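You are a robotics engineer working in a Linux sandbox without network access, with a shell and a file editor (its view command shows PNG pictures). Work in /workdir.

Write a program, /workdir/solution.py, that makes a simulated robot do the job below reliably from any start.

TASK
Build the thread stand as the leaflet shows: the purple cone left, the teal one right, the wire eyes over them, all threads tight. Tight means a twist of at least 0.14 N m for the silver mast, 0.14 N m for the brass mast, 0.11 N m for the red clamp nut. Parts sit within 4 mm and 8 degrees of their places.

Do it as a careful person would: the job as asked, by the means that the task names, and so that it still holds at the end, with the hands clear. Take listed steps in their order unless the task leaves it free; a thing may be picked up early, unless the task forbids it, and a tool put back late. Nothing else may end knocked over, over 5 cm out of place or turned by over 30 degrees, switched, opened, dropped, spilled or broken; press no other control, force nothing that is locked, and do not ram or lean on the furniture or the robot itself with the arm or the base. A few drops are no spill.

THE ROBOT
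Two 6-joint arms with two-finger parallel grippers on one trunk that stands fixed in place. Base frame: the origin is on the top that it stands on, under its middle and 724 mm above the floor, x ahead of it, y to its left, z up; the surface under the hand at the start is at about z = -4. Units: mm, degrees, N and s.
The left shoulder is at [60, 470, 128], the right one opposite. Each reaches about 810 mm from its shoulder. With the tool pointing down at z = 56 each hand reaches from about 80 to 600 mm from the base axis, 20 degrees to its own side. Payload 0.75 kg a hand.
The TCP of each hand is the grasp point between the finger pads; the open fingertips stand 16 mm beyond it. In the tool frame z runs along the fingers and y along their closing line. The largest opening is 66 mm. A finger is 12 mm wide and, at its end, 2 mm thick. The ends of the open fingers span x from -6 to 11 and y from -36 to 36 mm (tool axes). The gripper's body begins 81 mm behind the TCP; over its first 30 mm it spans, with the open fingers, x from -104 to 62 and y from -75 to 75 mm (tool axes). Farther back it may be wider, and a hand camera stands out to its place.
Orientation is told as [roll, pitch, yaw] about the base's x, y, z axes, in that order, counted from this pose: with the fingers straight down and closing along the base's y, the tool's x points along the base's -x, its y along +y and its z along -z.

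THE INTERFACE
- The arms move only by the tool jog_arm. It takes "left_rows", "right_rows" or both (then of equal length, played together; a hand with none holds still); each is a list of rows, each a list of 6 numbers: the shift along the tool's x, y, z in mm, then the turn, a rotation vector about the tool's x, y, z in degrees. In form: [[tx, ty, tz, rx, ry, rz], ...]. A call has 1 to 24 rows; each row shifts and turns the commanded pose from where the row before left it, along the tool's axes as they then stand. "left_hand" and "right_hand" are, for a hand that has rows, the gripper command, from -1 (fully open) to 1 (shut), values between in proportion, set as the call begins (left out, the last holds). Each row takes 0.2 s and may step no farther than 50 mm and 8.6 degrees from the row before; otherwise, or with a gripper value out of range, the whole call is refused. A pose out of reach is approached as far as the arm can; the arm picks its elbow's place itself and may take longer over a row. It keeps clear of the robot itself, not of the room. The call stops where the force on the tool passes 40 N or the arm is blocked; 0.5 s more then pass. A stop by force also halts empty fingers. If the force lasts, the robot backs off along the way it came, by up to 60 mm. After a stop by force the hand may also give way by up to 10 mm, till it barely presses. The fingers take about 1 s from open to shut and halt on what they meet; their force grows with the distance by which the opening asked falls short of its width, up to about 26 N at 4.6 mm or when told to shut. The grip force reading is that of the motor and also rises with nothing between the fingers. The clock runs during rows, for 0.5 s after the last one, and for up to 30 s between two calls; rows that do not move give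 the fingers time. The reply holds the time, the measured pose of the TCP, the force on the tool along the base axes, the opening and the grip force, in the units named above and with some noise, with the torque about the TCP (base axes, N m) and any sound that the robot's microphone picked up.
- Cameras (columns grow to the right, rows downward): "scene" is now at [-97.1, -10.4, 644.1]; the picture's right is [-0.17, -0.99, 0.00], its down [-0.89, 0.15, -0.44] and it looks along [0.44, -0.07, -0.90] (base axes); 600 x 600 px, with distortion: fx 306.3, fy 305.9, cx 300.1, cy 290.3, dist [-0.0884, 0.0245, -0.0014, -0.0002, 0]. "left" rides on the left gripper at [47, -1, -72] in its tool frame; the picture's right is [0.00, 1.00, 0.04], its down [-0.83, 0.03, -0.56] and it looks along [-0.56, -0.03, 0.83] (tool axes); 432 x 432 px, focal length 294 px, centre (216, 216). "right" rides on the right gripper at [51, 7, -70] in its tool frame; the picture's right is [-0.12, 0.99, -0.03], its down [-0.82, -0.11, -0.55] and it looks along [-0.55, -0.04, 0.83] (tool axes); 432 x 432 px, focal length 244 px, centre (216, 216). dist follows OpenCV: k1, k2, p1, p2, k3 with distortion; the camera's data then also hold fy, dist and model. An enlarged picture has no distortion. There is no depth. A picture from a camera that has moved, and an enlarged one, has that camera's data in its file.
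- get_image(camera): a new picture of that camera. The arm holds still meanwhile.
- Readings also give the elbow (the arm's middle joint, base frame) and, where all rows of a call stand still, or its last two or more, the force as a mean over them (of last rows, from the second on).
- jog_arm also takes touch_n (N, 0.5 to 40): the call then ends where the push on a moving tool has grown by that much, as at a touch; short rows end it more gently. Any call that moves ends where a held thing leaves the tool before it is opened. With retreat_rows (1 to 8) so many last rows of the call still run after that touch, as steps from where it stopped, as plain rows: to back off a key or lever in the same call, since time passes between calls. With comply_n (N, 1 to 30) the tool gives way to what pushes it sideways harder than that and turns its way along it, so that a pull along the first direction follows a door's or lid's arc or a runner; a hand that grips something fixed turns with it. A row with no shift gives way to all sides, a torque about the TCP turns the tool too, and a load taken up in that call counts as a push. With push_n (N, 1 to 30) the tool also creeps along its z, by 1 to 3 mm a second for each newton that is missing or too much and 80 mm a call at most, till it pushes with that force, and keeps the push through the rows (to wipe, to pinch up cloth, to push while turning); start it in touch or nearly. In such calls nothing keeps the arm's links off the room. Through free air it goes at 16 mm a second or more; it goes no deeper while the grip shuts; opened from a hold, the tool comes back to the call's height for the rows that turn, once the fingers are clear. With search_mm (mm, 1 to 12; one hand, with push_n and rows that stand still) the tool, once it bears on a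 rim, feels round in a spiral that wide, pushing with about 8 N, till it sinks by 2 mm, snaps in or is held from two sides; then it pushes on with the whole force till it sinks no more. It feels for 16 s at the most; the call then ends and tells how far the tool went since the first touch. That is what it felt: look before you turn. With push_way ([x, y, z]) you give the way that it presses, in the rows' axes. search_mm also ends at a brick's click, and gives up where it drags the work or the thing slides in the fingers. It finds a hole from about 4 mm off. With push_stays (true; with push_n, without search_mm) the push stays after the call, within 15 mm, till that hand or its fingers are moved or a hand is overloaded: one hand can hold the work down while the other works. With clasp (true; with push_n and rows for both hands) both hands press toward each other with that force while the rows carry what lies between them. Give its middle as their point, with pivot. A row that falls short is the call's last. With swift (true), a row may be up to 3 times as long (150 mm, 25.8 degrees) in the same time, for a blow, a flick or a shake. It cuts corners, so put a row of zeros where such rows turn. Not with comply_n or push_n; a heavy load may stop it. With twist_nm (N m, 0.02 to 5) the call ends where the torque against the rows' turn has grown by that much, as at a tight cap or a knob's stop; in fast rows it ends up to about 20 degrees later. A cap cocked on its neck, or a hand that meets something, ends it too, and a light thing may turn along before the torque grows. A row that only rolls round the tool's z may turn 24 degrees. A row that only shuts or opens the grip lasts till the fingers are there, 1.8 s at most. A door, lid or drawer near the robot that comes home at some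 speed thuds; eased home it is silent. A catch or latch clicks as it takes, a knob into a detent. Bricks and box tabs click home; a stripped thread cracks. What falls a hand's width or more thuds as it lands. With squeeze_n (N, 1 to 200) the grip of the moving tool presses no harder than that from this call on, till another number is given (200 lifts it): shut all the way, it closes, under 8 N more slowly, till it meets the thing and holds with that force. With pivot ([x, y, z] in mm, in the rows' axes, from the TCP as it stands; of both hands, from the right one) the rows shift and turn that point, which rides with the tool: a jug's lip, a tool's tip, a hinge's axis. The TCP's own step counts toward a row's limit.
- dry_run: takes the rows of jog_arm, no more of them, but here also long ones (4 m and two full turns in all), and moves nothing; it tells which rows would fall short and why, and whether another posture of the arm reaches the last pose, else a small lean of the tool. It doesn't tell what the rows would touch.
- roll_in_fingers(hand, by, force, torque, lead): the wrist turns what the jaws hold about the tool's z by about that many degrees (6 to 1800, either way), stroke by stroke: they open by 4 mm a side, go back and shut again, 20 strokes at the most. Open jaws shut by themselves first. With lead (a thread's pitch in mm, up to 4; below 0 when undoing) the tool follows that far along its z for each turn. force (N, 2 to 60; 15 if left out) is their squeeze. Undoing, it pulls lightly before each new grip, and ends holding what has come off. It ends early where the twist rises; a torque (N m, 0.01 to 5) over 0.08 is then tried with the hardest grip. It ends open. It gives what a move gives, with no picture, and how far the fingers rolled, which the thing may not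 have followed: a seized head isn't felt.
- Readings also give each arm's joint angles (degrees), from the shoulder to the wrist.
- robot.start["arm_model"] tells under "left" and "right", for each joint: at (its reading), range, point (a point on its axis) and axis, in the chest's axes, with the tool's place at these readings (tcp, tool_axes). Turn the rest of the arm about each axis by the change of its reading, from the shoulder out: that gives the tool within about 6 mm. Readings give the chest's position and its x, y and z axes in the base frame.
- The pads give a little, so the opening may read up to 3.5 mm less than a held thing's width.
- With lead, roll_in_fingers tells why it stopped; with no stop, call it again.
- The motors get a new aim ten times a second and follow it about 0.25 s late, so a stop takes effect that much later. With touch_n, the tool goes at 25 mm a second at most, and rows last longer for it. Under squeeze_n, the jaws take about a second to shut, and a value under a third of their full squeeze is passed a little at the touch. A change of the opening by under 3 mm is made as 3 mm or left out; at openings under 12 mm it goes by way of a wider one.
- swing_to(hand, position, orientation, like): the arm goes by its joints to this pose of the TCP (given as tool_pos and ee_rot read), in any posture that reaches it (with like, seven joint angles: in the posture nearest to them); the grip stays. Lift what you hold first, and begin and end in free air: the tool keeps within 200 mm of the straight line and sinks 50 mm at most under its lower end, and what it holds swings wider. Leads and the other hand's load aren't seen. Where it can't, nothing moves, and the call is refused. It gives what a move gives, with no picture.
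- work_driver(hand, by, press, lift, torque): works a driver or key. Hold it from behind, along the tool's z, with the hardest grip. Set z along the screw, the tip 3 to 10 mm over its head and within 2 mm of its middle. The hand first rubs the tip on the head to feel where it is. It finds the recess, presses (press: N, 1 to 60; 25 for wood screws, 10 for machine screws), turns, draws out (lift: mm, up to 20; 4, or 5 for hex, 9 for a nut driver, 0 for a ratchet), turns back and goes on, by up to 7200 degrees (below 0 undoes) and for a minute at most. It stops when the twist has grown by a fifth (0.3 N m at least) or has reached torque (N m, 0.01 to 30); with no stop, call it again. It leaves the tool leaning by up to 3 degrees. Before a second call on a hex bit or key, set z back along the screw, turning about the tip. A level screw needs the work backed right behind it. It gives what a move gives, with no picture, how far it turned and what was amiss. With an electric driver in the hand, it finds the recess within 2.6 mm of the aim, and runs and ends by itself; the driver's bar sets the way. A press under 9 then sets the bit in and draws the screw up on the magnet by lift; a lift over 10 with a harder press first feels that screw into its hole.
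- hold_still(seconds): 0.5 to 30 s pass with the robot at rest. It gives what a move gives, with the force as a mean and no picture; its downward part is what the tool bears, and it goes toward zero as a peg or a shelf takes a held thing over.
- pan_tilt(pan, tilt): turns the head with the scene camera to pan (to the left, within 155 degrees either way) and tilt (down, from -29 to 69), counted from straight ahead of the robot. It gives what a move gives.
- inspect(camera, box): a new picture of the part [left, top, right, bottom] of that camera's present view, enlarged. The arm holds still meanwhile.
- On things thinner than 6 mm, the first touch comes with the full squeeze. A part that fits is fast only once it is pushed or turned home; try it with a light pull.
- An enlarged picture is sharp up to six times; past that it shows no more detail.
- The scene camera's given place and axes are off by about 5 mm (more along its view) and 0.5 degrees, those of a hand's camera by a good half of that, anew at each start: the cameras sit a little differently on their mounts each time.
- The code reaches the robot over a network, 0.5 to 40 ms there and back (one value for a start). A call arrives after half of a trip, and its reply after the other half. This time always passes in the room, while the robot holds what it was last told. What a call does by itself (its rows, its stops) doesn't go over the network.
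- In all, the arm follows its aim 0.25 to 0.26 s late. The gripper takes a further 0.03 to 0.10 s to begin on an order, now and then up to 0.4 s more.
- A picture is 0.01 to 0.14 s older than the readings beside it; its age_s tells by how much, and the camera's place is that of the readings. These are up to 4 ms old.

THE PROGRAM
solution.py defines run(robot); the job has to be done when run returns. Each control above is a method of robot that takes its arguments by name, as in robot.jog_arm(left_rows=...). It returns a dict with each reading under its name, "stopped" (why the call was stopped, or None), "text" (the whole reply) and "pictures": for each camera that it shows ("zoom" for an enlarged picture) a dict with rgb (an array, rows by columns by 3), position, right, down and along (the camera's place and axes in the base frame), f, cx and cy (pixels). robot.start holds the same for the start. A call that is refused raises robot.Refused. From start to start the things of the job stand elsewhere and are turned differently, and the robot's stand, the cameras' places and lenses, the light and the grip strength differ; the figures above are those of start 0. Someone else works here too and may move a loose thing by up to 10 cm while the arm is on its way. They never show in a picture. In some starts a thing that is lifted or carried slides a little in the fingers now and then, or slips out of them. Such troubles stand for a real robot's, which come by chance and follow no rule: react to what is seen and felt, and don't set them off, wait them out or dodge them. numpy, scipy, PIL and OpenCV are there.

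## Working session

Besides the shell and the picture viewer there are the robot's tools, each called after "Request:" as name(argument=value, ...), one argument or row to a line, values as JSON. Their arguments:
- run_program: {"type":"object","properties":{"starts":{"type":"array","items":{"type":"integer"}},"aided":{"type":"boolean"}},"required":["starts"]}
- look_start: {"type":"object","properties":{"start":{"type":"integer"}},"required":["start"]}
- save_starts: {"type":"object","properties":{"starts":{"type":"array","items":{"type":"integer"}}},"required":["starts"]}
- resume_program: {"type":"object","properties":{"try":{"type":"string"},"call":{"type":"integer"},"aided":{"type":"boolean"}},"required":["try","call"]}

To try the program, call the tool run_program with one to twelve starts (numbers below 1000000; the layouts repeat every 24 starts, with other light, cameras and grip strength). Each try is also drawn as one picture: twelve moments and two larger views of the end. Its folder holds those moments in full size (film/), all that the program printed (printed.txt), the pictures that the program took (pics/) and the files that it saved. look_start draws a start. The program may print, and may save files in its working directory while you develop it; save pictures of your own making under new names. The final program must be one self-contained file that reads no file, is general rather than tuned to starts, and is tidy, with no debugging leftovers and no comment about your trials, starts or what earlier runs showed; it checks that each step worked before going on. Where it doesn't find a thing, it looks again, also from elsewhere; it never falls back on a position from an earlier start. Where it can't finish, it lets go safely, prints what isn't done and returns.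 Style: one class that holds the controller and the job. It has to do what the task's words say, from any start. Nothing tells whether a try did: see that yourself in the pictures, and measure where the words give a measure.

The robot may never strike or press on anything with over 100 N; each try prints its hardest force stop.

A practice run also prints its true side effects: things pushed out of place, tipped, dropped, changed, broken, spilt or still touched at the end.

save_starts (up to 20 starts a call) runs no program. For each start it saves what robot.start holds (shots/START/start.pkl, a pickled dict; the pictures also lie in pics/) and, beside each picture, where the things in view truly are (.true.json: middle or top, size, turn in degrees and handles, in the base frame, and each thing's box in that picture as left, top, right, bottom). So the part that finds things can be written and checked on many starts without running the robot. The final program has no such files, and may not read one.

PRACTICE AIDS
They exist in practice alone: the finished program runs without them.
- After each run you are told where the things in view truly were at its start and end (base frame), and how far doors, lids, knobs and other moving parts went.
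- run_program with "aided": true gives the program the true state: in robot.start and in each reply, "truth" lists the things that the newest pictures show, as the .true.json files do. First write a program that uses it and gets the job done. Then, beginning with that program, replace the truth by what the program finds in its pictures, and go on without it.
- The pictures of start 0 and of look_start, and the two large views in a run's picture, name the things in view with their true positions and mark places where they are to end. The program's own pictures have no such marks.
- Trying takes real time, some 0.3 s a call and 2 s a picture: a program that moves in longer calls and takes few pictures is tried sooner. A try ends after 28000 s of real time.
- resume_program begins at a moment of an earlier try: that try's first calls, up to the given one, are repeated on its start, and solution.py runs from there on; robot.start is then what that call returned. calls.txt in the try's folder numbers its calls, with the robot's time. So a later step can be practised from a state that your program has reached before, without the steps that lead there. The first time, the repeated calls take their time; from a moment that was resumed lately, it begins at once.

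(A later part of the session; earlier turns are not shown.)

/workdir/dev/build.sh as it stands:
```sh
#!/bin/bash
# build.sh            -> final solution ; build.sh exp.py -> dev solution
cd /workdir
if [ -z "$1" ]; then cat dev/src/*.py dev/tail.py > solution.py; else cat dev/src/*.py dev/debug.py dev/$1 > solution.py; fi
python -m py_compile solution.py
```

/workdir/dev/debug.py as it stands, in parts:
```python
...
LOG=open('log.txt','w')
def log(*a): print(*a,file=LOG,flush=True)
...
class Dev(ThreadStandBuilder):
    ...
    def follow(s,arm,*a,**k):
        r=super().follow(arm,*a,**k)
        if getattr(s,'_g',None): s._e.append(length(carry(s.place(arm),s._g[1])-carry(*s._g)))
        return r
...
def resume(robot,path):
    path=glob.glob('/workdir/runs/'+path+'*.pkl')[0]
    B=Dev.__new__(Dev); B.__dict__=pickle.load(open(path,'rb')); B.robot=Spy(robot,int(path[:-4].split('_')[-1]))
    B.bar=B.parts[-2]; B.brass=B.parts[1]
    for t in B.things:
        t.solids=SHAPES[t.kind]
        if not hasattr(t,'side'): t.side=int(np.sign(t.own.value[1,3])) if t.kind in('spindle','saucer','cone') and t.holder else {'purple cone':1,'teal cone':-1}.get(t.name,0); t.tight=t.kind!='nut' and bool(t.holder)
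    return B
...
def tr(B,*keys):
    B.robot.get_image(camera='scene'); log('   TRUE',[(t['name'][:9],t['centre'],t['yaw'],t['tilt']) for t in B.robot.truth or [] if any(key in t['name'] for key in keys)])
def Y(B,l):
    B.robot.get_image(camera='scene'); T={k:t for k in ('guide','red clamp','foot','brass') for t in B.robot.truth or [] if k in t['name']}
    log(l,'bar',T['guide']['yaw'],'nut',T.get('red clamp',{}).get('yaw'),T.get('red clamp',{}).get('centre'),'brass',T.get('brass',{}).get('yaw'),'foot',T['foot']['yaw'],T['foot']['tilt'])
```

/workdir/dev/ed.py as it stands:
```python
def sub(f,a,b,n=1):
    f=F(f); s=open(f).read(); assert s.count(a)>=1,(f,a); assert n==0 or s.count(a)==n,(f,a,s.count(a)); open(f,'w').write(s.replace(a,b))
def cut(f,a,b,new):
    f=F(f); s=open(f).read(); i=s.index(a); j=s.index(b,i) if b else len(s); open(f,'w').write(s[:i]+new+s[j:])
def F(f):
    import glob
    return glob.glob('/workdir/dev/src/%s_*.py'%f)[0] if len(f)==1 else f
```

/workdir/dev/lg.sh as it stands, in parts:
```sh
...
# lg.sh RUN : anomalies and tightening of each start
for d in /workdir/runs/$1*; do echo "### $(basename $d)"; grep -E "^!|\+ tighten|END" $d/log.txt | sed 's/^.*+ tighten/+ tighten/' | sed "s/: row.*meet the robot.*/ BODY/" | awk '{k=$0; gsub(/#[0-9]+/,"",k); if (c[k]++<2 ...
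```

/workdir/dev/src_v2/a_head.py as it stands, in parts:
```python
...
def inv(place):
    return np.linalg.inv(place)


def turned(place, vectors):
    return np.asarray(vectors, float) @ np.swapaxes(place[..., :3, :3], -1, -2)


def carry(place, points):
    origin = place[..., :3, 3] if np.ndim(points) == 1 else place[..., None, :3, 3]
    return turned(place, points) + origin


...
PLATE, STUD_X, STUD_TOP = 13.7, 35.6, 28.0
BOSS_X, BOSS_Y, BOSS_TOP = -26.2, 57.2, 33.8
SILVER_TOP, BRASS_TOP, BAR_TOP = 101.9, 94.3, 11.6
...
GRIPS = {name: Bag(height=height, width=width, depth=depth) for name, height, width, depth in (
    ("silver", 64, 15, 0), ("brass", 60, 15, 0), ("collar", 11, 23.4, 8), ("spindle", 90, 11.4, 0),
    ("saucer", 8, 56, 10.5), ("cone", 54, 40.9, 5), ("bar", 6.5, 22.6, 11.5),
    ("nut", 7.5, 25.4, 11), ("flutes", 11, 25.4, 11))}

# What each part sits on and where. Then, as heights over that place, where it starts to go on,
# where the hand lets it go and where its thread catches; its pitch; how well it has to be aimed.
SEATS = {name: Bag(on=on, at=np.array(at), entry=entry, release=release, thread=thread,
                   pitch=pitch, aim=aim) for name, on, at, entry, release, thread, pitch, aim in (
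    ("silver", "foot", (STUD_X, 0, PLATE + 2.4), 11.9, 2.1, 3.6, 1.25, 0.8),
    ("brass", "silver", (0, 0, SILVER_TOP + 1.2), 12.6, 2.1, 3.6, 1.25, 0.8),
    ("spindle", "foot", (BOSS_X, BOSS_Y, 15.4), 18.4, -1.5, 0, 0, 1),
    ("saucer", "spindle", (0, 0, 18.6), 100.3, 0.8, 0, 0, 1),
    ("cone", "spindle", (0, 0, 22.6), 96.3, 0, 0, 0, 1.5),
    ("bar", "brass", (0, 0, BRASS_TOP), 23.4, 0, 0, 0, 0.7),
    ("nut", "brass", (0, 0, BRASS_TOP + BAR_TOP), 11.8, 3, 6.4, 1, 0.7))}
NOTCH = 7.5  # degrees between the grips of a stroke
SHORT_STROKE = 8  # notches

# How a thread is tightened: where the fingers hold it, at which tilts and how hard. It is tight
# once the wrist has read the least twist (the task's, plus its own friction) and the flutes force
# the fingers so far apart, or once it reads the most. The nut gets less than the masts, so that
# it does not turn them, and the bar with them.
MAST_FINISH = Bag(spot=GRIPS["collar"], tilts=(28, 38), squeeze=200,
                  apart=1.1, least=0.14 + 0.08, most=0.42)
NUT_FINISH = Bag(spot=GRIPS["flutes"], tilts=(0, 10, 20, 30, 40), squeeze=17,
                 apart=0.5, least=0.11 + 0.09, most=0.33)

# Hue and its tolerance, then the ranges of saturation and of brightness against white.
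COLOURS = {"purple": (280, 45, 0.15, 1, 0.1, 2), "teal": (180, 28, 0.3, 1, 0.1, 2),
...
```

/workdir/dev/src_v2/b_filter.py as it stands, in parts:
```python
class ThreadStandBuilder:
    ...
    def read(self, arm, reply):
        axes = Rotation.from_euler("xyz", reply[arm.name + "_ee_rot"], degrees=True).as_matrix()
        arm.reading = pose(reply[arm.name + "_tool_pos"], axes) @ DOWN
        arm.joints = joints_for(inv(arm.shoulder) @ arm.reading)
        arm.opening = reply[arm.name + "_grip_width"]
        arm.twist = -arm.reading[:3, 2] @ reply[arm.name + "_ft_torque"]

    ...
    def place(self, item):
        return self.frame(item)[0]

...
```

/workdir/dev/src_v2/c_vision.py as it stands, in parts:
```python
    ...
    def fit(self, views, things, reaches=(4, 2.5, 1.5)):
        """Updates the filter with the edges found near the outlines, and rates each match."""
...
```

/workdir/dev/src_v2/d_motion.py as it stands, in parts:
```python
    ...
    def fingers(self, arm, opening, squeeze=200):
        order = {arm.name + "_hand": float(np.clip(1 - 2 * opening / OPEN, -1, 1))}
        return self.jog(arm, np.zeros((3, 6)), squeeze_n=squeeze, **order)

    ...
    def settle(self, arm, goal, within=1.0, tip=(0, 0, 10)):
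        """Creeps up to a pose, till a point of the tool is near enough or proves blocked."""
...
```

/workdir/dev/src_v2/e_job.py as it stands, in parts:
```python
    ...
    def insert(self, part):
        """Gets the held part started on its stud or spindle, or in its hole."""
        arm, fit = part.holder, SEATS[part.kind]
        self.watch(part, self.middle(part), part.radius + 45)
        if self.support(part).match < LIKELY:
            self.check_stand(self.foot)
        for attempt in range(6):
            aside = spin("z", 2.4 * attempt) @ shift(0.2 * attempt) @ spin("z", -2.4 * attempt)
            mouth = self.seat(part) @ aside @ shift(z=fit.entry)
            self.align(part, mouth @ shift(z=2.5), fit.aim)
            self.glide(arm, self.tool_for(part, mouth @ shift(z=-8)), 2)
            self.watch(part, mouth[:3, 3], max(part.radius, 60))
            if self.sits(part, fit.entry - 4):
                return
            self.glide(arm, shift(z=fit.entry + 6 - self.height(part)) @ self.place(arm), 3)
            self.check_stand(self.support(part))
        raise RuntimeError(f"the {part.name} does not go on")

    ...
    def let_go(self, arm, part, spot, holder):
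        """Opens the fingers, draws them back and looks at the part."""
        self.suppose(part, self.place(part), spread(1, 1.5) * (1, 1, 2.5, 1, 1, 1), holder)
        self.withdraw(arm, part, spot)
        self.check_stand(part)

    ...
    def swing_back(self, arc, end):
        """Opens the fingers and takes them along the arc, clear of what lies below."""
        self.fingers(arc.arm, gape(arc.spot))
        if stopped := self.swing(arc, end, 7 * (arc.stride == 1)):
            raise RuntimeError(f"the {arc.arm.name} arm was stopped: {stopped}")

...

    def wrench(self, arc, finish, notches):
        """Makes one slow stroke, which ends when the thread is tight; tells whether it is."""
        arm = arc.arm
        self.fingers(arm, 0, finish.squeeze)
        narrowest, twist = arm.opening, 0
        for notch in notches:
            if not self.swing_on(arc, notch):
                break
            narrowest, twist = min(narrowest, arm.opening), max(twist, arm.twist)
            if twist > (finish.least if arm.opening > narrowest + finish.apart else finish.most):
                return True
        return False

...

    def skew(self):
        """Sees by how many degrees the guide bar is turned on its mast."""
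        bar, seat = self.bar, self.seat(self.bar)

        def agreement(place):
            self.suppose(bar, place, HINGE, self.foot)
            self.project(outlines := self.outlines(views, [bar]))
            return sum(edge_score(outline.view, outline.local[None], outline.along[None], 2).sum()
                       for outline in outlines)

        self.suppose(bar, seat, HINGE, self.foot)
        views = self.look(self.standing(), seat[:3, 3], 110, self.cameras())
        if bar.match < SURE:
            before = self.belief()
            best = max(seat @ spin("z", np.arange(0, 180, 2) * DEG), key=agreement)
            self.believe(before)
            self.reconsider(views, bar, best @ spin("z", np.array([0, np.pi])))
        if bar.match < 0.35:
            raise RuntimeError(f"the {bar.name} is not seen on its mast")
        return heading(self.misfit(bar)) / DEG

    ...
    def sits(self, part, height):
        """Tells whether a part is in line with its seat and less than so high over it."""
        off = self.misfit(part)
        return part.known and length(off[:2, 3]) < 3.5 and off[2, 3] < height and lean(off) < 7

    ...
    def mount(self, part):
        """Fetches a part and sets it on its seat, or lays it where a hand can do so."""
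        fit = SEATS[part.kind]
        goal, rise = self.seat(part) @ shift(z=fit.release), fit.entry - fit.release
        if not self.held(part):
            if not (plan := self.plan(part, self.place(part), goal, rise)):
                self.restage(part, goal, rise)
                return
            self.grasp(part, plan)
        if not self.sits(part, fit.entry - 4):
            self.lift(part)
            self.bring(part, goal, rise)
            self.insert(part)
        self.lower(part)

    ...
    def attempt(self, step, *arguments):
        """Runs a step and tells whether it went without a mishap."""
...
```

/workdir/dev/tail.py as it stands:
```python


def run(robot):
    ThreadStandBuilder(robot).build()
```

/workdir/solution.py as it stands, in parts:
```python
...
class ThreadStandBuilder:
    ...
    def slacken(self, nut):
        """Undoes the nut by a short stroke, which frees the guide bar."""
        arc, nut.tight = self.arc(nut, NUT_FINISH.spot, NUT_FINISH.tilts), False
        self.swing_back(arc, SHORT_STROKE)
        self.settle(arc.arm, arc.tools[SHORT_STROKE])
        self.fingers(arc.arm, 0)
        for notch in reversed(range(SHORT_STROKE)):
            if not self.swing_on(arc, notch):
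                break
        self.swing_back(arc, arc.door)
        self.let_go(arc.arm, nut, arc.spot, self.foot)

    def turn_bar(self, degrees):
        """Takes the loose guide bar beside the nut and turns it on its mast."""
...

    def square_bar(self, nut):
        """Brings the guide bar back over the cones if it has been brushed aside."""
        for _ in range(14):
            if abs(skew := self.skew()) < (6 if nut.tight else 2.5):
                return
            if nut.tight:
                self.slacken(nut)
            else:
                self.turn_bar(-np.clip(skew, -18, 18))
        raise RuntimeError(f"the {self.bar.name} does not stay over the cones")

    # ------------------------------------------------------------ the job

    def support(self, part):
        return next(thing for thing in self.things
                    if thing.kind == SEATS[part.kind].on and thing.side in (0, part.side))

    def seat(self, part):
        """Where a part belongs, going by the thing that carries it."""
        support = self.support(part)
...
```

View /tmp/z.png

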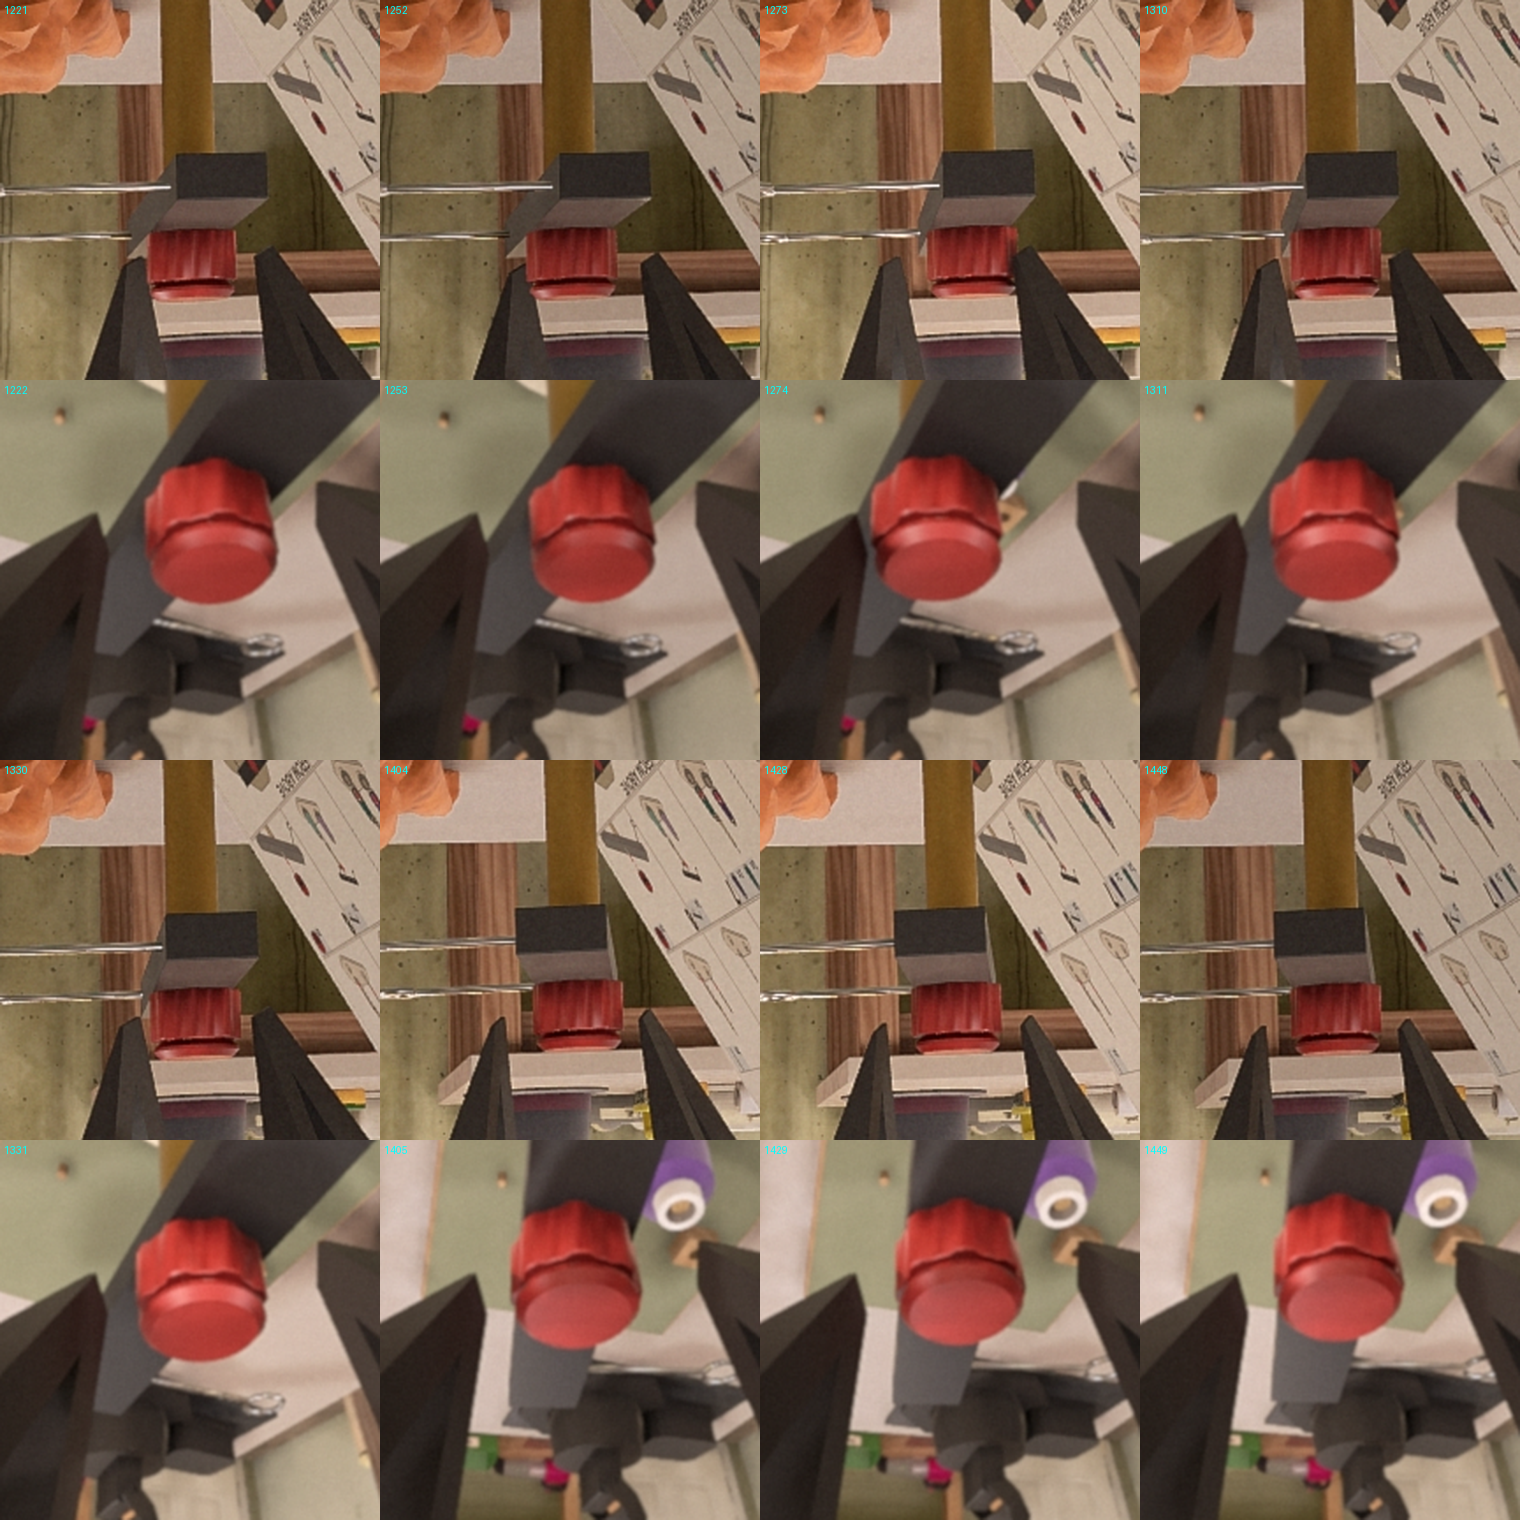

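```bash
cd /workdir; python3 - <<'E'
exec(open('dev/ed.py').read())
cut('a','# What each part sits on and where.','NOTCH = 7.5','''# What each part sits on and where. Then, as heights over that place, where it starts to go on,
# where it is surely on, where the hand lets it go and where its thread catches. Last, its pitch
# and how well it has to be aimed.
SEATS = {name: Bag(on=on, at=np.array(at), entry=entry, started=started, release=release,
                   thread=thread, pitch=pitch, aim=aim)
         for name, on, at, entry, started, release, thread, pitch, aim in (
    ("silver", "foot", (STUD_X, 0, PLATE + 2.4), 11.9, 8.3, 2.1, 3.6, 1.25, 0.8),
    ("brass", "silver", (0, 0, SILVER_TOP + 1.2), 12.6, 9, 2.1, 3.6, 1.25, 0.8),
    ("spindle", "foot", (BOSS_X, BOSS_Y, 15.4), 18.4, 14.4, -1.5, 0, 0, 1),
    ("saucer", "spindle", (0, 0, 18.6), 100.3, 96.3, 0.8, 0, 0, 1),
    ("cone", "spindle", (0, 0, 22.6), 96.3, 92.3, 0, 0, 0, 1.5),
    ("bar", "brass", (0, 0, BRASS_TOP), 23.4, 20.4, 0, 0, 0, 0.7),
    ("nut", "brass", (0, 0, BRASS_TOP + BAR_TOP), 11.8, 8.8, 3, 6.9, 1, 0.7))}
''')
cut('a','# How a thread is tightened:','# Hue and its tolerance','''# How a thread is tightened: where the fingers hold it, at which tilts and how hard. It is tight
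# once the wrist has read the least twist (the task's, plus its own friction) and the flutes force
# the fingers so far apart, once it reads the steady twist over three notches, or once it reads the
# most. The nut gets less than the masts, so that it does not turn them, and the bar with them.
MAST_FINISH = Bag(spot=GRIPS["collar"], tilts=(28, 38), squeeze=200,
                  apart=1.1, least=0.14 + 0.08, steady=0.28, most=0.42)
NUT_FINISH = Bag(spot=GRIPS["flutes"], tilts=(0, 10, 20, 30, 40), squeeze=17,
                 apart=0.5, least=0.11 + 0.09, steady=0.26, most=0.33)

''')
sub('e','if self.sits(part, fit.entry - 4):','if self.sits(part, fit.started):')
sub('e','if not self.sits(part, fit.entry - 4):','if not self.sits(part, fit.started):')
cut('e','    def wrench(','    def skew(','''    def wrench(self, part, arc, finish, notches):
        """Makes one slow stroke till the part is tight; tells whether it ran freely to the end."""
        arm = arc.arm
        self.fingers(arm, 0, finish.squeeze)
        narrowest, twists = arm.opening, [0, 0]
        for notch in notches:
            if not self.swing_on(arc, notch):
                return False
            narrowest = min(narrowest, arm.opening)
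            twists.append(arm.twist)
            enough = finish.least if arm.opening > narrowest + finish.apart else finish.most
            if max(twists) > enough or np.mean(twists[-3:]) > finish.steady:
                part.tight = True
                return False
        return True

    def tighten(self, part):
        """Turns a part by its flutes till it is tight or slips; the nut only over a square bar."""
        finish = NUT_FINISH if part.kind == "nut" else MAST_FINISH
        arc = self.arc(part, finish.spot, finish.tilts)
        first = max(len(arc.tools) // 2 - 12, 0)
        for _ in range(5):
            self.swing_back(arc, first)
            if part.kind == "nut" and abs(self.skew()) > 3.5:
                break
            self.settle(arc.arm, arc.tools[first])
            if not self.wrench(part, arc, finish, range(first + 1, len(arc.tools) - first)):
                break
        self.swing_back(arc, arc.door)
        self.let_go(arc.arm, part, arc.spot, self.foot)

''')
E
grep -n "== tighten" runs/039_start*/log.txt
cat > dev/x12.py <<'E'
def run(robot):
    B=resume(robot,open('/workdir/dev/which.txt').read().strip()); nut=B.parts[-1]; B.pics=False
    sw=B.swing_on
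    def swing_on(arc,end):
        r=sw(arc,end); e=inv(arc.tools[end])@B.place(arc.arm); tip=(0,0,arc.spot.depth); d=carry(e,tip)-tip
        print('(x%.1f y%.1f h%.1f)'%(d[0],d[1],turned(arc.tools[end],d)[2]),end='',file=LOG); return r
    B.swing_on=swing_on; B.ck=lambda n:None
    for h in (11,9.5,11,9.5,11,9.5,11,9.5):
        GRIPS['flutes'].height=h; log('#### height',h)
        B.attempt(B.screw,nut); Y(B,'TRUE')
        B.attempt(B.slacken,nut)
E
dev/build.sh x12.py; echo 039_start105/ck_$(grep "== tighten" runs/039_start105/log.txt | tail -1 | sed 's/.*#\([0-9]*\).*/\1/') | tee dev/which.txt
```

```text
runs/039_start102/log.txt:56:== tighten #241 t=257 cpu=48
runs/039_start102/log.txt:87:== tighten #425 t=481 cpu=59
runs/039_start102/log.txt:99:== tighten #539 t=602 cpu=62
runs/039_start102/log.txt:248:== tighten #1175 t=1314 cpu=145
runs/039_start105/log.txt:48:== tighten #169 t=218 cpu=47
runs/039_start105/log.txt:99:== tighten #423 t=509 cpu=64
runs/039_start105/log.txt:350:== tighten #1535 t=1636 cpu=178
runs/039_start112/log.txt:48:== tighten #181 t=211 cpu=48
runs/039_start112/log.txt:81:== tighten #371 t=453 cpu=59
runs/039_start112/log.txt:334:== tighten #1561 t=1610 cpu=173
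runs/039_start93/log.txt:47:== tighten #165 t=189 cpu=47
runs/039_start93/log.txt:80:== tighten #337 t=375 cpu=59
runs/039_start93/log.txt:230:== tighten #984 t=1049 cpu=138
039_start105/ck_1535
```

```bash
cd /workdir; cat >> dev/debug.py <<'E'
def which(robot,cands):
    def t(c):
        d,n=c.split('/ck_')
        return next(float(l.split()[1]) for l in open('/workdir/runs/%s/calls.txt'%d) if l.split()[0]==n)
    return min(cands,key=lambda c:abs(t(c)-robot.start['time']))
E
python3 - <<'E'
exec(open('dev/ed.py').read())
sub('/workdir/dev/x12.py',"open('/workdir/dev/which.txt').read().strip()","which(robot,['039_start105/ck_1535','039_start102/ck_1175','039_start93/ck_984'])")
E
dev/build.sh x12.py
```

```text
(no output)
```

Request:
resume_program(
  try="039_start105",
  call=1535,
  aided=true,
)

```text
start 105: the program ran to its end; ended at 6032 s after 4687 calls; force stops 0; side effects: none; picture: runs/040_start105/film.png
truly, at the start (base frame, mm): thread guide bar middle [137.0, -47.0, 10.0], turned 96.0 degrees; wooden spindle middle [144.0, 144.0, 66.0], turned 93.0 degrees; cone saucer middle [353.0, 176.0, 9.0], turned -176.0 degrees; purple serger cone middle [297.0, -318.0, 56.0], turned 41.0 degrees; wooden spindle middle [154.0, -213.0, 66.0], turned 88.0 degrees; cone saucer middle [212.0, -352.0, 11.0], turned 4.0 degrees; teal serger cone middle [287.0, 254.0, 56.0], turned 18.0 degrees; silver mast middle [300.0, 133.0, 64.0], turned -171.0 degrees; brass mast middle [327.0, -197.0, 65.0], turned 74.0 degrees; red clamp nut middle [212.0, -238.0, 14.0], turned 105.0 degrees; thread stand foot middle [273.0, -26.0, 22.0], turned -85.0 degrees; thread stand parts board middle [226.0, -30.0, 8.0], turned -85.0 degrees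; iron heat dial middle [724.0, 18.0, 230.0], turned to 0.0 degrees (shut 0.0, open 270.0); iron middle [723.0, 33.0, 227.0], turned -85.0 degrees; leaflet middle [511.0, -390.0, 125.0], turned -86.0 degrees
truly, at the end (base frame, mm): thread guide bar middle [296.0, -47.0, 230.0], turned -47.0 degrees; wooden spindle middle [254.0, 30.0, 81.0], turned 83.0 degrees; cone saucer middle [254.0, 30.0, 46.0], turned 74.0 degrees; purple serger cone middle [254.0, 30.0, 95.0], turned 30.0 degrees; wooden spindle middle [253.0, -87.0, 81.0], turned 101.0 degrees; cone saucer middle [252.0, -86.0, 46.0], turned 136.0 degrees; teal serger cone middle [253.0, -86.0, 95.0], turned 15.0 degrees; silver mast middle [317.0, -29.0, 80.0], turned 0.0 degrees; brass mast middle [317.0, -29.0, 187.0], turned -58.0 degrees; red clamp nut middle [317.0, -29.0, 245.0], turned -28.0 degrees; thread stand foot middle [280.0, -28.0, 22.0], turned -90.0 degrees; thread stand parts board middle [227.0, -31.0, 8.0], turned -85.0 degrees; iron middle [723.0, 33.0, 227.0], turned -85.0 degrees
truly, parts that move: iron heat dial turns from 0 (shut) to 270 (open) degrees: 0 at the start, 0 to 0 on the way, 0 at the end
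```

```bash
cd /workdir; ls runs | tail -3; grep -E "^####|^TRUE|^!|\+ tighten|\+ arc|\+ plan" runs/040_start105/log.txt | sed 's/^.*+ tighten/+ tighten/' | cut -c1-150 | head -120
```

```text
039_start112
039_start93
040_start105
#### height 11
+ arc clamp nut right tilt 20 deg 142.5
+ tighten clamp nut True n 28 w [24.3 23.9 23.8 24.  24.5] T [ 7 11 21 19 28] median 7
TRUE bar -86.0 nut -80.0 [310.0, -23.0, 245.0] brass -114.0 foot -85.0 0
+ arc clamp nut right tilt 20 deg 142.5
#### height 9.5
+ arc clamp nut right tilt 20 deg 142.5
+ tighten clamp nut True n 9 w [23.9 23.9 23.9 24.  24.6] T [11 19 21 26 29] median 11
TRUE bar -86.0 nut -82.0 [310.0, -23.0, 245.0] brass -114.0 foot -85.0 0
+ arc clamp nut right tilt 20 deg 142.5
#### height 11
!  #1739 reconsider guide bar 8->87% lean 1
!  #1739 skew 55.6 87%
+ plan guide bar left tilt 24 cost 3.9
!  #1772 reconsider guide bar 12->83% lean 0
!  #1772 skew 38.1 83%
+ plan guide bar left tilt 12 cost 3.3
!  #1798 reconsider guide bar 16->85% lean 0
!  #1798 skew 21.5 85%
+ plan guide bar left tilt 12 cost 3.3
!  #1833 skew 6.7 81%
+ plan guide bar left tilt 12 cost 3.5
!  #1879 skew 2.3 85%
+ arc clamp nut right tilt 20 deg 142.5
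!  #1902 skew 2.4 79%
+ tighten clamp nut True n 3 w [23.9 23.9 24.6] T [22 28 28] median 27
!  #1929 skew -3.6 83%
TRUE bar -89.0 nut -83.0 [310.0, -24.0, 245.0] brass -114.0 foot -85.0 0
+ arc clamp nut right tilt 20 deg 142.5
#### height 9.5
!  #1969 reconsider guide bar 6->90% lean 1
!  #1969 skew 52.9 90%
+ plan guide bar left tilt 24 cost 3.8
!  #2005 reconsider guide bar 14->84% lean 0
!  #2005 skew 35.8 84%
+ plan guide bar left tilt 12 cost 3.3
!  #2038 reconsider guide bar 17->86% lean 0
!  #2038 skew 19.2 86%
+ plan guide bar left tilt 12 cost 3.3
!  #2073 skew 3.3 85%
+ plan guide bar left tilt 12 cost 3.7
!  #2110 skew 2.6 84%
+ plan guide bar left tilt 12 cost 3.7
!  #2151 skew 2.2 85%
+ arc clamp nut right tilt 20 deg 142.5
!  #2172 skew 2.4 80%
+ tighten clamp nut True n 3 w [23.9 23.9 24.4] T [28 28 30] median 28
!  #2192 skew -4.9 84%
TRUE bar -90.0 nut -85.0 [310.0, -24.0, 245.0] brass -114.0 foot -86.0 0
+ arc clamp nut right tilt 20 deg 142.5
#### height 11
!  #2237 reconsider guide bar 7->90% lean 1
!  #2237 skew 53.5 90%
+ plan guide bar left tilt 24 cost 3.8
!  #2273 reconsider guide bar 11->85% lean 0
!  #2273 skew 35.7 85%
+ plan guide bar left tilt 12 cost 3.2
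!  #2304 reconsider guide bar 16->87% lean 0
!  #2304 skew 18.7 87%
+ plan guide bar left tilt 12 cost 3.4
!  #2330 skew 3.7 84%
+ plan guide bar left tilt 24 cost 3.7
+ arc clamp nut right tilt 20 deg 142.5
+ tighten clamp nut True n 4 w [23.9 23.9 24.4 25. ] T [19 29 28 26] median 26
!  #2396 skew -5.7 84%
TRUE bar -92.0 nut -86.0 [311.0, -24.0, 245.0] brass -115.0 foot -86.0 0
+ arc clamp nut right tilt 20 deg 142.5
#### height 9.5
!  #2434 reconsider guide bar 7->90% lean 1
!  #2434 skew 52.4 90%
+ plan guide bar left tilt 24 cost 3.7
!  #2468 reconsider guide bar 12->84% lean 0
!  #2468 skew 35.3 84%
+ plan guide bar left tilt 12 cost 3.3
!  #2501 reconsider guide bar 15->86% lean 0
!  #2501 skew 18.2 86%
+ plan guide bar left tilt 12 cost 3.5
!  #2534 skew 2.9 84%
+ plan guide bar left tilt 24 cost 3.7
!  #2577 skew 2.1 84%
+ arc clamp nut right tilt 20 deg 142.5
!  #2595 skew 2.3 80%
+ tighten clamp nut True n 3 w [23.9 23.9 24.2] T [26 28 29] median 28
!  #2614 skew -7.3 85%
+ arc clamp nut right tilt 20 deg 150.0
!  #2651 reconsider guide bar 8->90% lean 0
!  #2651 skew 52.2 90%
+ plan guide bar left tilt 24 cost 3.7
!  #2680 reconsider guide bar 14->85% lean 0
!  #2680 skew 34.6 85%
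+ plan guide bar left tilt 12 cost 3.3
!  #2706 reconsider guide bar 14->87% lean 0
!  #2706 skew 17.4 87%
+ plan guide bar left tilt 12 cost 3.5
!  #2741 skew 3.4 85%
+ plan guide bar left tilt 24 cost 3.8
!  #2779 skew 2.7 84%
+ plan guide bar left tilt 24 cost 3.8
+ arc clamp nut right tilt 20 deg 142.5
+ tighten clamp nut True n 3 w [23.8 23.9 24.4] T [28 29 34] median 29
!  #2848 skew -8.3 77%
+ arc clamp nut right tilt 20 deg 142.5
!  #2893 reconsider guide bar 9->89% lean 0
!  #2893 skew 50.7 89%
+ plan guide bar left tilt 24 cost 3.6
!  #2922 reconsider guide bar 14->86% lean 0
!  #2922 skew 32.9 86%
+ plan guide bar left tilt 12 cost 3.4
!  #2961 reconsider guide bar 14->87% lean 0
!  #2961 skew 15.6 87%
+ plan guide bar left tilt 24 cost 3.7
+ arc clamp nut right tilt 20 deg 142.5
+ tighten clamp nut True n 3 w [23.9 23.9 24.2] T [28 31 29] median 29
!  #3033 reconsider guide bar 60->87% lean 0
!  #3033 skew -9.0 87%
+ arc clamp nut right tilt 20 deg 150.0
!  #3072 reconsider guide bar 6->90% lean 0
!  #3072 skew 51.9 90%
+ plan guide bar left tilt 24 cost 3.7
!  #3106 reconsider guide bar 14->83% lean 0
```

```bash
cd /workdir; grep -E "^####|^TRUE|^!!|\+ tighten" runs/040_start105/log.txt | sed 's/^.*+ tighten/+ tighten/' | cut -c1-150 | tail -22; grep -E "^ ?w2" runs/040_start105/log.txt | head -5 | cut -c1-1100; grep -c "skew" runs/040_start105/log.txt; grep -h "skew" runs/03[1-9]*/log.txt | awk '{print $4}' | sort -n | tr '\n' ' '
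```

```text
+ tighten clamp nut True n 4 w [23.9 24.  24.4 25. ] T [25 24 29 22] median 24
+ tighten clamp nut True n 3 w [23.9 23.9 24.3] T [25 29 31] median 28
+ tighten clamp nut True n 3 w [23.9 23.9 24.4] T [30 33 28] median 29
TRUE bar -100.0 nut -88.0 [316.0, -26.0, 245.0] brass -118.0 foot -89.0 0
#### height 11
+ tighten clamp nut True n 3 w [23.9 23.9 24.4] T [31 22 30] median 30
+ tighten clamp nut True n 4 w [23.9 24.  24.4 24.9] T [30 21 23 20] median 22
+ tighten clamp nut True n 4 w [23.9 24.  24.4 25. ] T [32 17 28 21] median 24
+ tighten clamp nut True n 3 w [24.  24.  24.5] T [23 30 28] median 27
+ tighten clamp nut True n 3 w [24.  24.  24.5] T [32 27 28] median 27
+ tighten clamp nut True n 3 w [23.9 24.  24.4] T [25 31 28] median 27
+ tighten clamp nut True n 4 w [24.  24.  24.  24.6] T [23 23 31 29] median 26
TRUE bar -103.0 nut -89.0 [316.0, -27.0, 245.0] brass -118.0 foot -89.0 0
#### height 9.5
+ tighten clamp nut True n 3 w [23.9 24.  24. ] T [24 30 32] median 30
+ tighten clamp nut True n 3 w [23.9 23.9 24. ] T [28 30 36] median 30
+ tighten clamp nut True n 3 w [23.9 24.  24. ] T [26 26 32] median 25
+ tighten clamp nut True n 3 w [23.9 24.  24.2] T [27 32 32] median 31
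+ tighten clamp nut True n 3 w [23.9 24.  24.2] T [28 29 33] median 28
+ tighten clamp nut True n 3 w [23.9 23.9 24. ] T [21 22 34] median 21
+ tighten clamp nut True n 3 w [23.9 24.  24.3] T [20 22 36] median 22
TRUE bar -108.0 nut -89.0 [316.0, -28.0, 245.0] brass -118.0 foot -90.0 0
 w25.6 T4 F10,(x1.2 y0.4 h-2.5) w25.6 T8 F10,(x1.2 y-0.1 h-2.5) w25.6 T7 F5,(x1.2 y-0.0 h-2.5) w25.6 T5 F7,(x1.0 y-0.2 h-2.6) w25.6 T9 F8,(x1.2 y-0.2 h-2.7) w25.6 T2 F9,(x1.3 y-0.1 h-2.7) w25.6 T4 F8,(x1.1 y-0.3 h-2.7) w25.6 T4 F6,(x1.1 y-0.3 h-2.5) w25.6 T3 F7,(x1.2 y-0.1 h-2.6) w25.6 T8 F5,(x1.1 y-0.1 h-2.6) w25.6 T5 F4,(x1.1 y0.1 h-2.3) w25.6 T9 F4,(x1.2 y-0.4 h-2.3) w25.6 T7 F5,(x0.8 y-0.0 h-2.1) w25.6 T5 F7,(x0.7 y0.1 h-2.3) w25.5 T8 F7,(x0.4 y-0.1 h-2.5) w25.5 T9 F7,(x0.5 y0.1 h-2.1) w25.5 T3 F8,(x0.8 y0.0 h-2.3) w25.5 T11 F8,(x0.9 y-0.1 h-2.3) w25.5 T7 F10,(x0.4 y0.6 h-2.1)  #1587 look boa 80%/314 foo 98%/62 sil 82%/152 bra 91%/341 con 86%/170 con 90%/243 bar 80%/907 nut 70%/340 | arms 0.2 0.8
 w25.5 T10 F11,(x0.5 y-0.0 h0.5) w25.5 T16 F10,(x0.5 y-0.2 h0.3) w25.5 T10 F7,(x0.7 y-0.0 h0.1) w25.4 T2 F8,(x2.1 y-0.0 h-0.1) w24.3 T7 F7,(x2.8 y-0.2 h-0.0) w23.9 T10 F7,(x2.7 y-0.5 h-0.2) w23.8 T21 F6,(x2.2 y-0.3 h-0.2) w24.0 T18 F6,(x2.6 y-0.3 h-0.4) w24.5 T27 F3,(x2.6 y-0.4 h-0.4)
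 w23.5 T-26 F6,(x-1.0 y-0.2 h0.1) w23.5 T-17 F8,(x-1.3 y-0.2 h0.2) w23.5 T-8 F6,(x-1.1 y-0.1 h0.1) w23.5 T-15 F8,(x-1.0 y0.0 h0.1) w23.5 T-19 F8,(x-0.7 y0.0 h0.1) w23.5 T-16 F8,(x-0.6 y-0.3 h0.0) w23.5 T-12 F8,(x-0.6 y-0.1 h0.1) w23.5 T-15 F7,(x-0.6 y-0.3 h0.2)
 w23.9 T9 F11,(x1.4 y-0.2 h-1.9) w23.9 T8 F10,(x1.2 y-0.4 h-2.0) w23.9 T6 F9,(x1.1 y0.1 h-1.8) w23.9 T9 F9,(x0.9 y-0.4 h-1.8) w23.9 T11 F8,(x1.3 y-0.3 h-2.0) w23.9 T19 F8,(x1.2 y-0.2 h-2.1) w23.9 T21 F7,(x1.2 y0.1 h-2.1) w24.0 T25 F8,(x1.2 y-0.1 h-2.0) w24.6 T29 F7,(x1.9 y-0.1 h-1.8)
 w23.5 T-29 F6,(x0.7 y0.1 h-0.3) w23.5 T-31 F5,(x0.5 y-0.1 h-0.1) w23.5 T-18 F5,(x0.5 y0.1 h-0.1) w23.5 T-25 F5,(x0.9 y0.3 h-0.3) w23.5 T-9 F8,(x0.4 y0.4 h-0.5) w23.5 T-9 F9,(x0.5 y-0.2 h-0.2) w23.5 T-11 F10,(x0.4 y0.1 h-0.0) w23.5 T-12 F10,(x0.6 y-0.5 h0.0)
156
-5.7 -5.7 -4.5 -2.2 -1.4 -1.3 -1.3 -1.3 -1.3 -1.3 -1.2 -1.2 -1.0 -1.0 -1.0 -1.0 -1.0 -0.9 -0.9 -0.9 -0.9 -0.9 -0.9 -0.8 -0.8 -0.8 -0.7 -0.7 -0.7 -0.7 -0.7 -0.6 -0.6 -0.5 -0.5 -0.5 -0.5 -0.5 -0.5 -0.5 -0.4 -0.4 -0.4 -0.4 -0.3 -0.3 -0.3 -0.3 -0.3 -0.3 -0.3 -0.3 -0.3 -0.3 -0.2 -0.2 -0.2 -0.2 -0.2 -0.2 -0.2 -0.2 -0.2 -0.2 -0.1 -0.1 -0.1 -0.1 -0.1 -0.1 -0.1 -0.1 -0.1 -0.1 -0.1 -0.1 -0.1 -0.0 0.0 0.0 0.0 0.0 0.0 0.1 0.1 0.1 0.1 0.1 0.1 0.1 0.1 0.1 0.2 0.2 0.2 0.2 0.2 0.2 0.3 0.3 0.3 0.3 0.4 0.4 0.5 0.5 2.2 2.2 2.3 2.8 3.4 3.7 4.2 4.8 6.4 8.0 20.5 36.5 53.9 72.1 89.0 106.4 123.2 140.0 157.1 
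```

```bash
cd /workdir; sed -n 1,50p dev/src/b_filter.py
```

```text
class ThreadStandBuilder:
    """The controller and the job."""

    def __init__(self, robot):
        self.robot, self.unknowns, self.cov = robot, [], np.zeros((0, 0))
        self.scale = self.unknown(np.ones(1), [0.03])
        self.base = self.unknown(SAME, np.zeros(6))
        self.head = self.new_camera("scene", None, spread(6, 0.6))
        self.arms = [self.new_arm("left", 1), self.new_arm("right", -1)]
        self.things = []
        self.board = self.new_thing("parts board", "board")
        self.foot = self.new_thing("foot", "foot")
        self.parts = [self.new_thing(*entry) for entry in (
            ("silver mast", "silver", "grey"), ("brass mast", "brass", "yellow"),
            ("spindle", "spindle", "wood"), ("spindle", "spindle", "wood"),
            ("saucer", "saucer", "black"), ("saucer", "saucer", "black"),
            ("purple cone", "cone", "purple", 1), ("teal cone", "cone", "teal", -1),
            ("guide bar", "bar", "black"), ("clamp nut", "nut", "red"))]
        self.brass, self.bar = self.parts[1], self.parts[-2]

    def new_camera(self, name, holder, sigma):
        picture = self.robot.start["pictures"][name]
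        link = inv(holder.reading if holder else SAME) @ camera_pose(picture)
        return Bag(name=name, holder=holder, link=link, own=self.unknown(SAME, sigma),
                   size=len(picture["rgb"]), focal=picture["f"],
                   centre=np.array([picture["cx"], picture["cy"]]),
                   bulge=picture.get("dist", (0, 0))[:2])

    def new_arm(self, name, side):
        arm = Bag(name=name, side=side, shoulder=shift(60, side * 470, 127.8), lead=np.zeros(6),
                  root=self.unknown(SAME, spread(7, 0.4)), play=self.unknown(SAME, PLAY),
                  offsets=self.unknown(np.zeros(6), np.array([1, 1, 1, 2.5, 2.5, 2.5]) * DEG),
                  flex=self.unknown(np.zeros(6), np.array([0, 0.15, 0.25, 0.5, 0.5, 0]) * DEG))
        arm.rest = joints_for(shift(170, -side * 70, 122) @ spin("z", -side * 82 * DEG)
                              @ spin("y", -30 * DEG) @ DOWN)
        self.read(arm, self.robot.start)
        arm.camera = self.new_camera(name, arm, spread(3, 0.3))
        return arm

    def new_thing(self, name, kind, colour=None, side=0):
        cloud = skin(SHAPES[kind], 7 if kind == "board" else 4)
        middle = (cloud.min(0) + cloud.max(0)) / 2
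        self.things.append(Bag(
            name=name, kind=kind, colour=colour, side=side, solids=SHAPES[kind], cloud=cloud,
            middle=middle, radius=length(cloud - middle).max(), own=self.unknown(SAME, np.zeros(6)),
            holder=None, known=False, tight=False, tried=[]))
        return self.things[-1]
```

```bash
cd /workdir; python3 - <<'E'
exec(open('dev/ed.py').read())
sub('b','''        self.brass, self.bar = self.parts[1], self.parts[-2]
''','''        self.brass, self.bar = self.parts[1], self.parts[-2]
        self.allowed_skew, self.slackened = 2.5, False
''')
sub('e','abs(self.skew()) > 3.5:','abs(self.skew()) > self.allowed_skew + 1:')
sub('e','''        arc, nut.tight = self.arc(nut, NUT_FINISH.spot, NUT_FINISH.tilts), False
''','''        arc = self.arc(nut, NUT_FINISH.spot, NUT_FINISH.tilts)
        nut.tight, self.slackened = False, True
''')
cut('e','    def square_bar(','    # ------------------------------------------------------------ the job','''    def square_bar(self, nut):
        """Brings the guide bar back over the cones, and asks less each time it doesn't follow."""
        skew = self.skew()
        if nut.tight and abs(skew) > 7 and not self.slackened:
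            self.slacken(nut)
            skew = self.skew()
        while not nut.tight and abs(skew) > self.allowed_skew:
            self.turn_bar(turn := -np.clip(skew, -18, 18))
            before, skew = skew, self.skew()
            if abs(before) - abs(skew) < abs(turn) / 5:
                self.allowed_skew *= 1.6

''')
sub('/workdir/dev/debug.py',"B.bar=B.parts[-2]; B.brass=B.parts[1]","B.bar=B.parts[-2]; B.brass=B.parts[1]; B.__dict__.setdefault('allowed_skew',2.5); B.__dict__.setdefault('slackened',False)")
E
diff -r dev/src_v2 dev/src | grep -c '^>' ; dev/build.sh; awk 'length>100' solution.py; cp solution.py dev/final_candidate2.py
cat > dev/x13.py <<'E'
def run(robot):
    B=resume(robot,'039_start102/ck_425'); B.pics=False; B.ck=lambda n:None
    for k in range(4):
        B.brass.tight=False; B.attempt(B.screw,B.brass); tr(B,'foot','brass','silver')
E
dev/build.sh x13.py
```

```text
46
```

Request:
resume_program(
  try="039_start102",
  call=425,
  aided=true,
)

```text
start 102: the program ran to its end; ended at 665 s after 189 calls; force stops 0; side effects: none; picture: runs/041_start102/film.png
truly, at the start (base frame, mm): thread guide bar middle [155.0, -10.0, 13.0], turned 99.0 degrees; wooden spindle middle [111.0, 153.0, 68.0], turned -79.0 degrees; cone saucer middle [241.0, 284.0, 14.0], turned 93.0 degrees; purple serger cone middle [228.0, 168.0, 59.0], turned -168.0 degrees; wooden spindle middle [176.0, -189.0, 68.0], turned -90.0 degrees; cone saucer middle [225.0, -345.0, 9.0], turned 161.0 degrees; teal serger cone middle [328.0, -238.0, 59.0], turned -70.0 degrees; silver mast middle [344.0, -109.0, 66.0], turned 105.0 degrees; brass mast middle [297.0, 145.0, 67.0], turned -68.0 degrees; red clamp nut middle [351.0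, 154.0, 10.0], turned -175.0 degrees; thread stand foot middle [274.0, 6.0, 25.0], turned -79.0 degrees; thread stand parts board middle [229.0, -2.0, 11.0], turned -79.0 degrees; iron heat dial middle [720.0, 95.0, 239.0], turned to 0.0 degrees (shut 0.0, open 270.0); leaflet middle [546.0, -301.0, 128.0], turned -81.0 degrees; iron middle [716.0, 110.0, 235.0], turned -79.0 degrees
truly, at the end (base frame, mm): thread guide bar middle [155.0, -11.0, 13.0], turned 99.0 degrees; wooden spindle middle [111.0, 152.0, 68.0], turned -79.0 degrees; cone saucer middle [241.0, 284.0, 14.0], turned 93.0 degrees; purple serger cone middle [228.0, 167.0, 59.0], turned -168.0 degrees; wooden spindle middle [176.0, -189.0, 68.0], turned -90.0 degrees; cone saucer middle [225.0, -346.0, 9.0], turned 161.0 degrees; teal serger cone middle [329.0, -239.0, 59.0], turned -70.0 degrees; silver mast middle [312.0, 15.0, 82.0], turned 164.0 degrees; brass mast middle [312.0, 15.0, 187.0], turned 17.0 degrees; red clamp nut middle [352.0, 153.0, 10.0], turned -174.0 degrees; thread stand foot middle [277.0, 8.0, 25.0], turned -79.0 degrees; thread stand parts board middle [229.0, -2.0, 11.0], turned -79.0 degrees; leaflet middle [546.0, -301.0, 128.0], turned -81.0 degrees; orange t-shirt middle [374.0, -653.0, 22.0], its own corners (two of the hem, then the upper outer ends) [[393.0, -657.0, -3.0], [349.0, -606.0, -3.0], [321.0, -574.0, 1.0], [453.0, -712.0, -3.0]], the middle of its top edge [352.0, -540.0, -3.0], 24% lying open; iron heat dial middle [720.0, 95.0, 239.0], turned to 0.0 degrees (shut 0.0, open 270.0); iron middle [716.0, 110.0, 235.0], turned -79.0 degrees
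truly, parts that move: iron heat dial turns from 0 (shut) to 270 (open) degrees: 0 at the start, 0 to 0 on the way, 0 at the end
```

```bash
cd /workdir; grep -E "TRUE|^!|\+ tighten" runs/041_start102/log.txt | sed 's/^.*+ tighten/+ tighten/' | cut -c1-190
cat > dev/x14.py <<'E'
def run(robot):
    B=resume(robot,'039_start93/ck_984'); nut=B.parts[-1]; B.pics=False; B.ck=lambda n:None
    B.turn_bar(13); B.allowed_skew=40
    B.slackened=True; B.attempt(B.screw,nut); Y(B,'TRUE tight askew')
    B.allowed_skew,B.slackened=2.5,False
    B.attempt(B.screw,nut); Y(B,'TRUE after'); log('TRUE',nut.tight,B.allowed_skew)
    B.attempt(B.finish)
E
dev/build.sh x14.py
```

```text
+ tighten brass mast True n 28 w [22.8 21.9 21.7 21.7 22. ] T [ 1  6 19 20 46] median 0
   TRUE [('silver ma', [312.0, 15.0, 82.0], 164.0, 0), ('brass mas', [312.0, 15.0, 187.0], 17.0, 0), ('thread st', [277.0, 8.0, 25.0], -79.0, 0)]
+ tighten brass mast True n 5 w [23.4 23.4 22.8 22.  22.2] T [28 17  9 -3 46] median 17
   TRUE [('silver ma', [312.0, 15.0, 82.0], 164.0, 0), ('brass mas', [312.0, 15.0, 187.0], 17.0, 0), ('thread st', [277.0, 8.0, 25.0], -79.0, 0)]
+ tighten brass mast True n 7 w [22.6 21.9 22.2 23.  23.4] T [-3 -1 41 37 25] median 25
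   TRUE [('silver ma', [312.0, 15.0, 82.0], 164.0, 0), ('brass mas', [312.0, 15.0, 187.0], 17.0, 0), ('thread st', [277.0, 8.0, 25.0], -79.0, 0)]
+ tighten brass mast True n 5 w [23.4 23.4 22.8 21.9 22.2] T [27 19  7 -3 45] median 19
   TRUE [('silver ma', [312.0, 15.0, 82.0], 164.0, 0), ('brass mas', [312.0, 15.0, 187.0], 17.0, 0), ('thread st', [277.0, 8.0, 25.0], -79.0, 0)]
```

Request:
resume_program(
  try="039_start93",
  call=984,
  aided=true,
)

```text
start 93: the program ran to its end; ended at 1445 s after 485 calls; force stops 0; side effects: none; picture: runs/042_start93/film.png
truly, at the start (base frame, mm): thread guide bar middle [132.0, -27.0, 11.0], turned 86.0 degrees; wooden spindle middle [138.0, 128.0, 64.0], turned 61.0 degrees; cone saucer middle [284.0, 287.0, 7.0], turned 24.0 degrees; purple serger cone middle [225.0, 181.0, 55.0], turned 50.0 degrees; wooden spindle middle [130.0, -213.0, 64.0], turned 166.0 degrees; cone saucer middle [177.0, -352.0, 12.0], turned 43.0 degrees; teal serger cone middle [263.0, -282.0, 55.0], turned -127.0 degrees; silver mast middle [301.0, -198.0, 63.0], turned 107.0 degrees; brass mast middle [308.0, 105.0, 64.0], turned -47.0 degrees; red clamp nut middle [251.0, -336.0, 14.0], turned 0.0 degrees; thread stand foot middle [264.0, -46.0, 22.0], turned -91.0 degrees; thread stand parts board middle [219.0, -45.0, 9.0], turned -91.0 degrees; leaflet middle [457.0, -410.0, 127.0], turned -91.0 degrees; iron heat dial middle [719.0, -52.0, 236.0], turned to 0.0 degrees (shut 0.0, open 270.0); iron middle [719.0, -37.0, 232.0], turned -91.0 degrees
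truly, at the end (base frame, mm): thread guide bar middle [275.0, -48.0, 223.0], turned -89.0 degrees; cone saucer middle [243.0, 11.0, 46.0], turned -154.0 degrees; purple serger cone middle [244.0, 12.0, 93.0], turned 20.0 degrees; cone saucer middle [238.0, -102.0, 46.0], turned 163.0 degrees; teal serger cone middle [238.0, -102.0, 93.0], turned -75.0 degrees; silver mast middle [302.0, -48.0, 78.0], turned -82.0 degrees; brass mast middle [302.0, -48.0, 182.0], turned 119.0 degrees; red clamp nut middle [302.0, -48.0, 238.0], turned -151.0 degrees; leaflet middle [457.0, -410.0, 127.0], turned -91.0 degrees; orange t-shirt middle [225.0, -711.0, 20.0], its own corners (two of the hem, then the upper outer ends) [[243.0, -719.0, -5.0], [210.0, -660.0, -5.0], [189.0, -623.0, -1.0], [289.0, -785.0, -5.0]], the middle of its top edge [227.0, -596.0, -5.0], 24% lying open; thread stand foot middle [267.0, -46.0, 22.0], turned -92.0 degrees; thread stand parts board middle [220.0, -44.0, 9.0], turned -91.0 degrees
truly, parts that move: iron heat dial turns from 0 (shut) to 270 (open) degrees: 0 at the start, 0 to 0 on the way, 0 at the end
```

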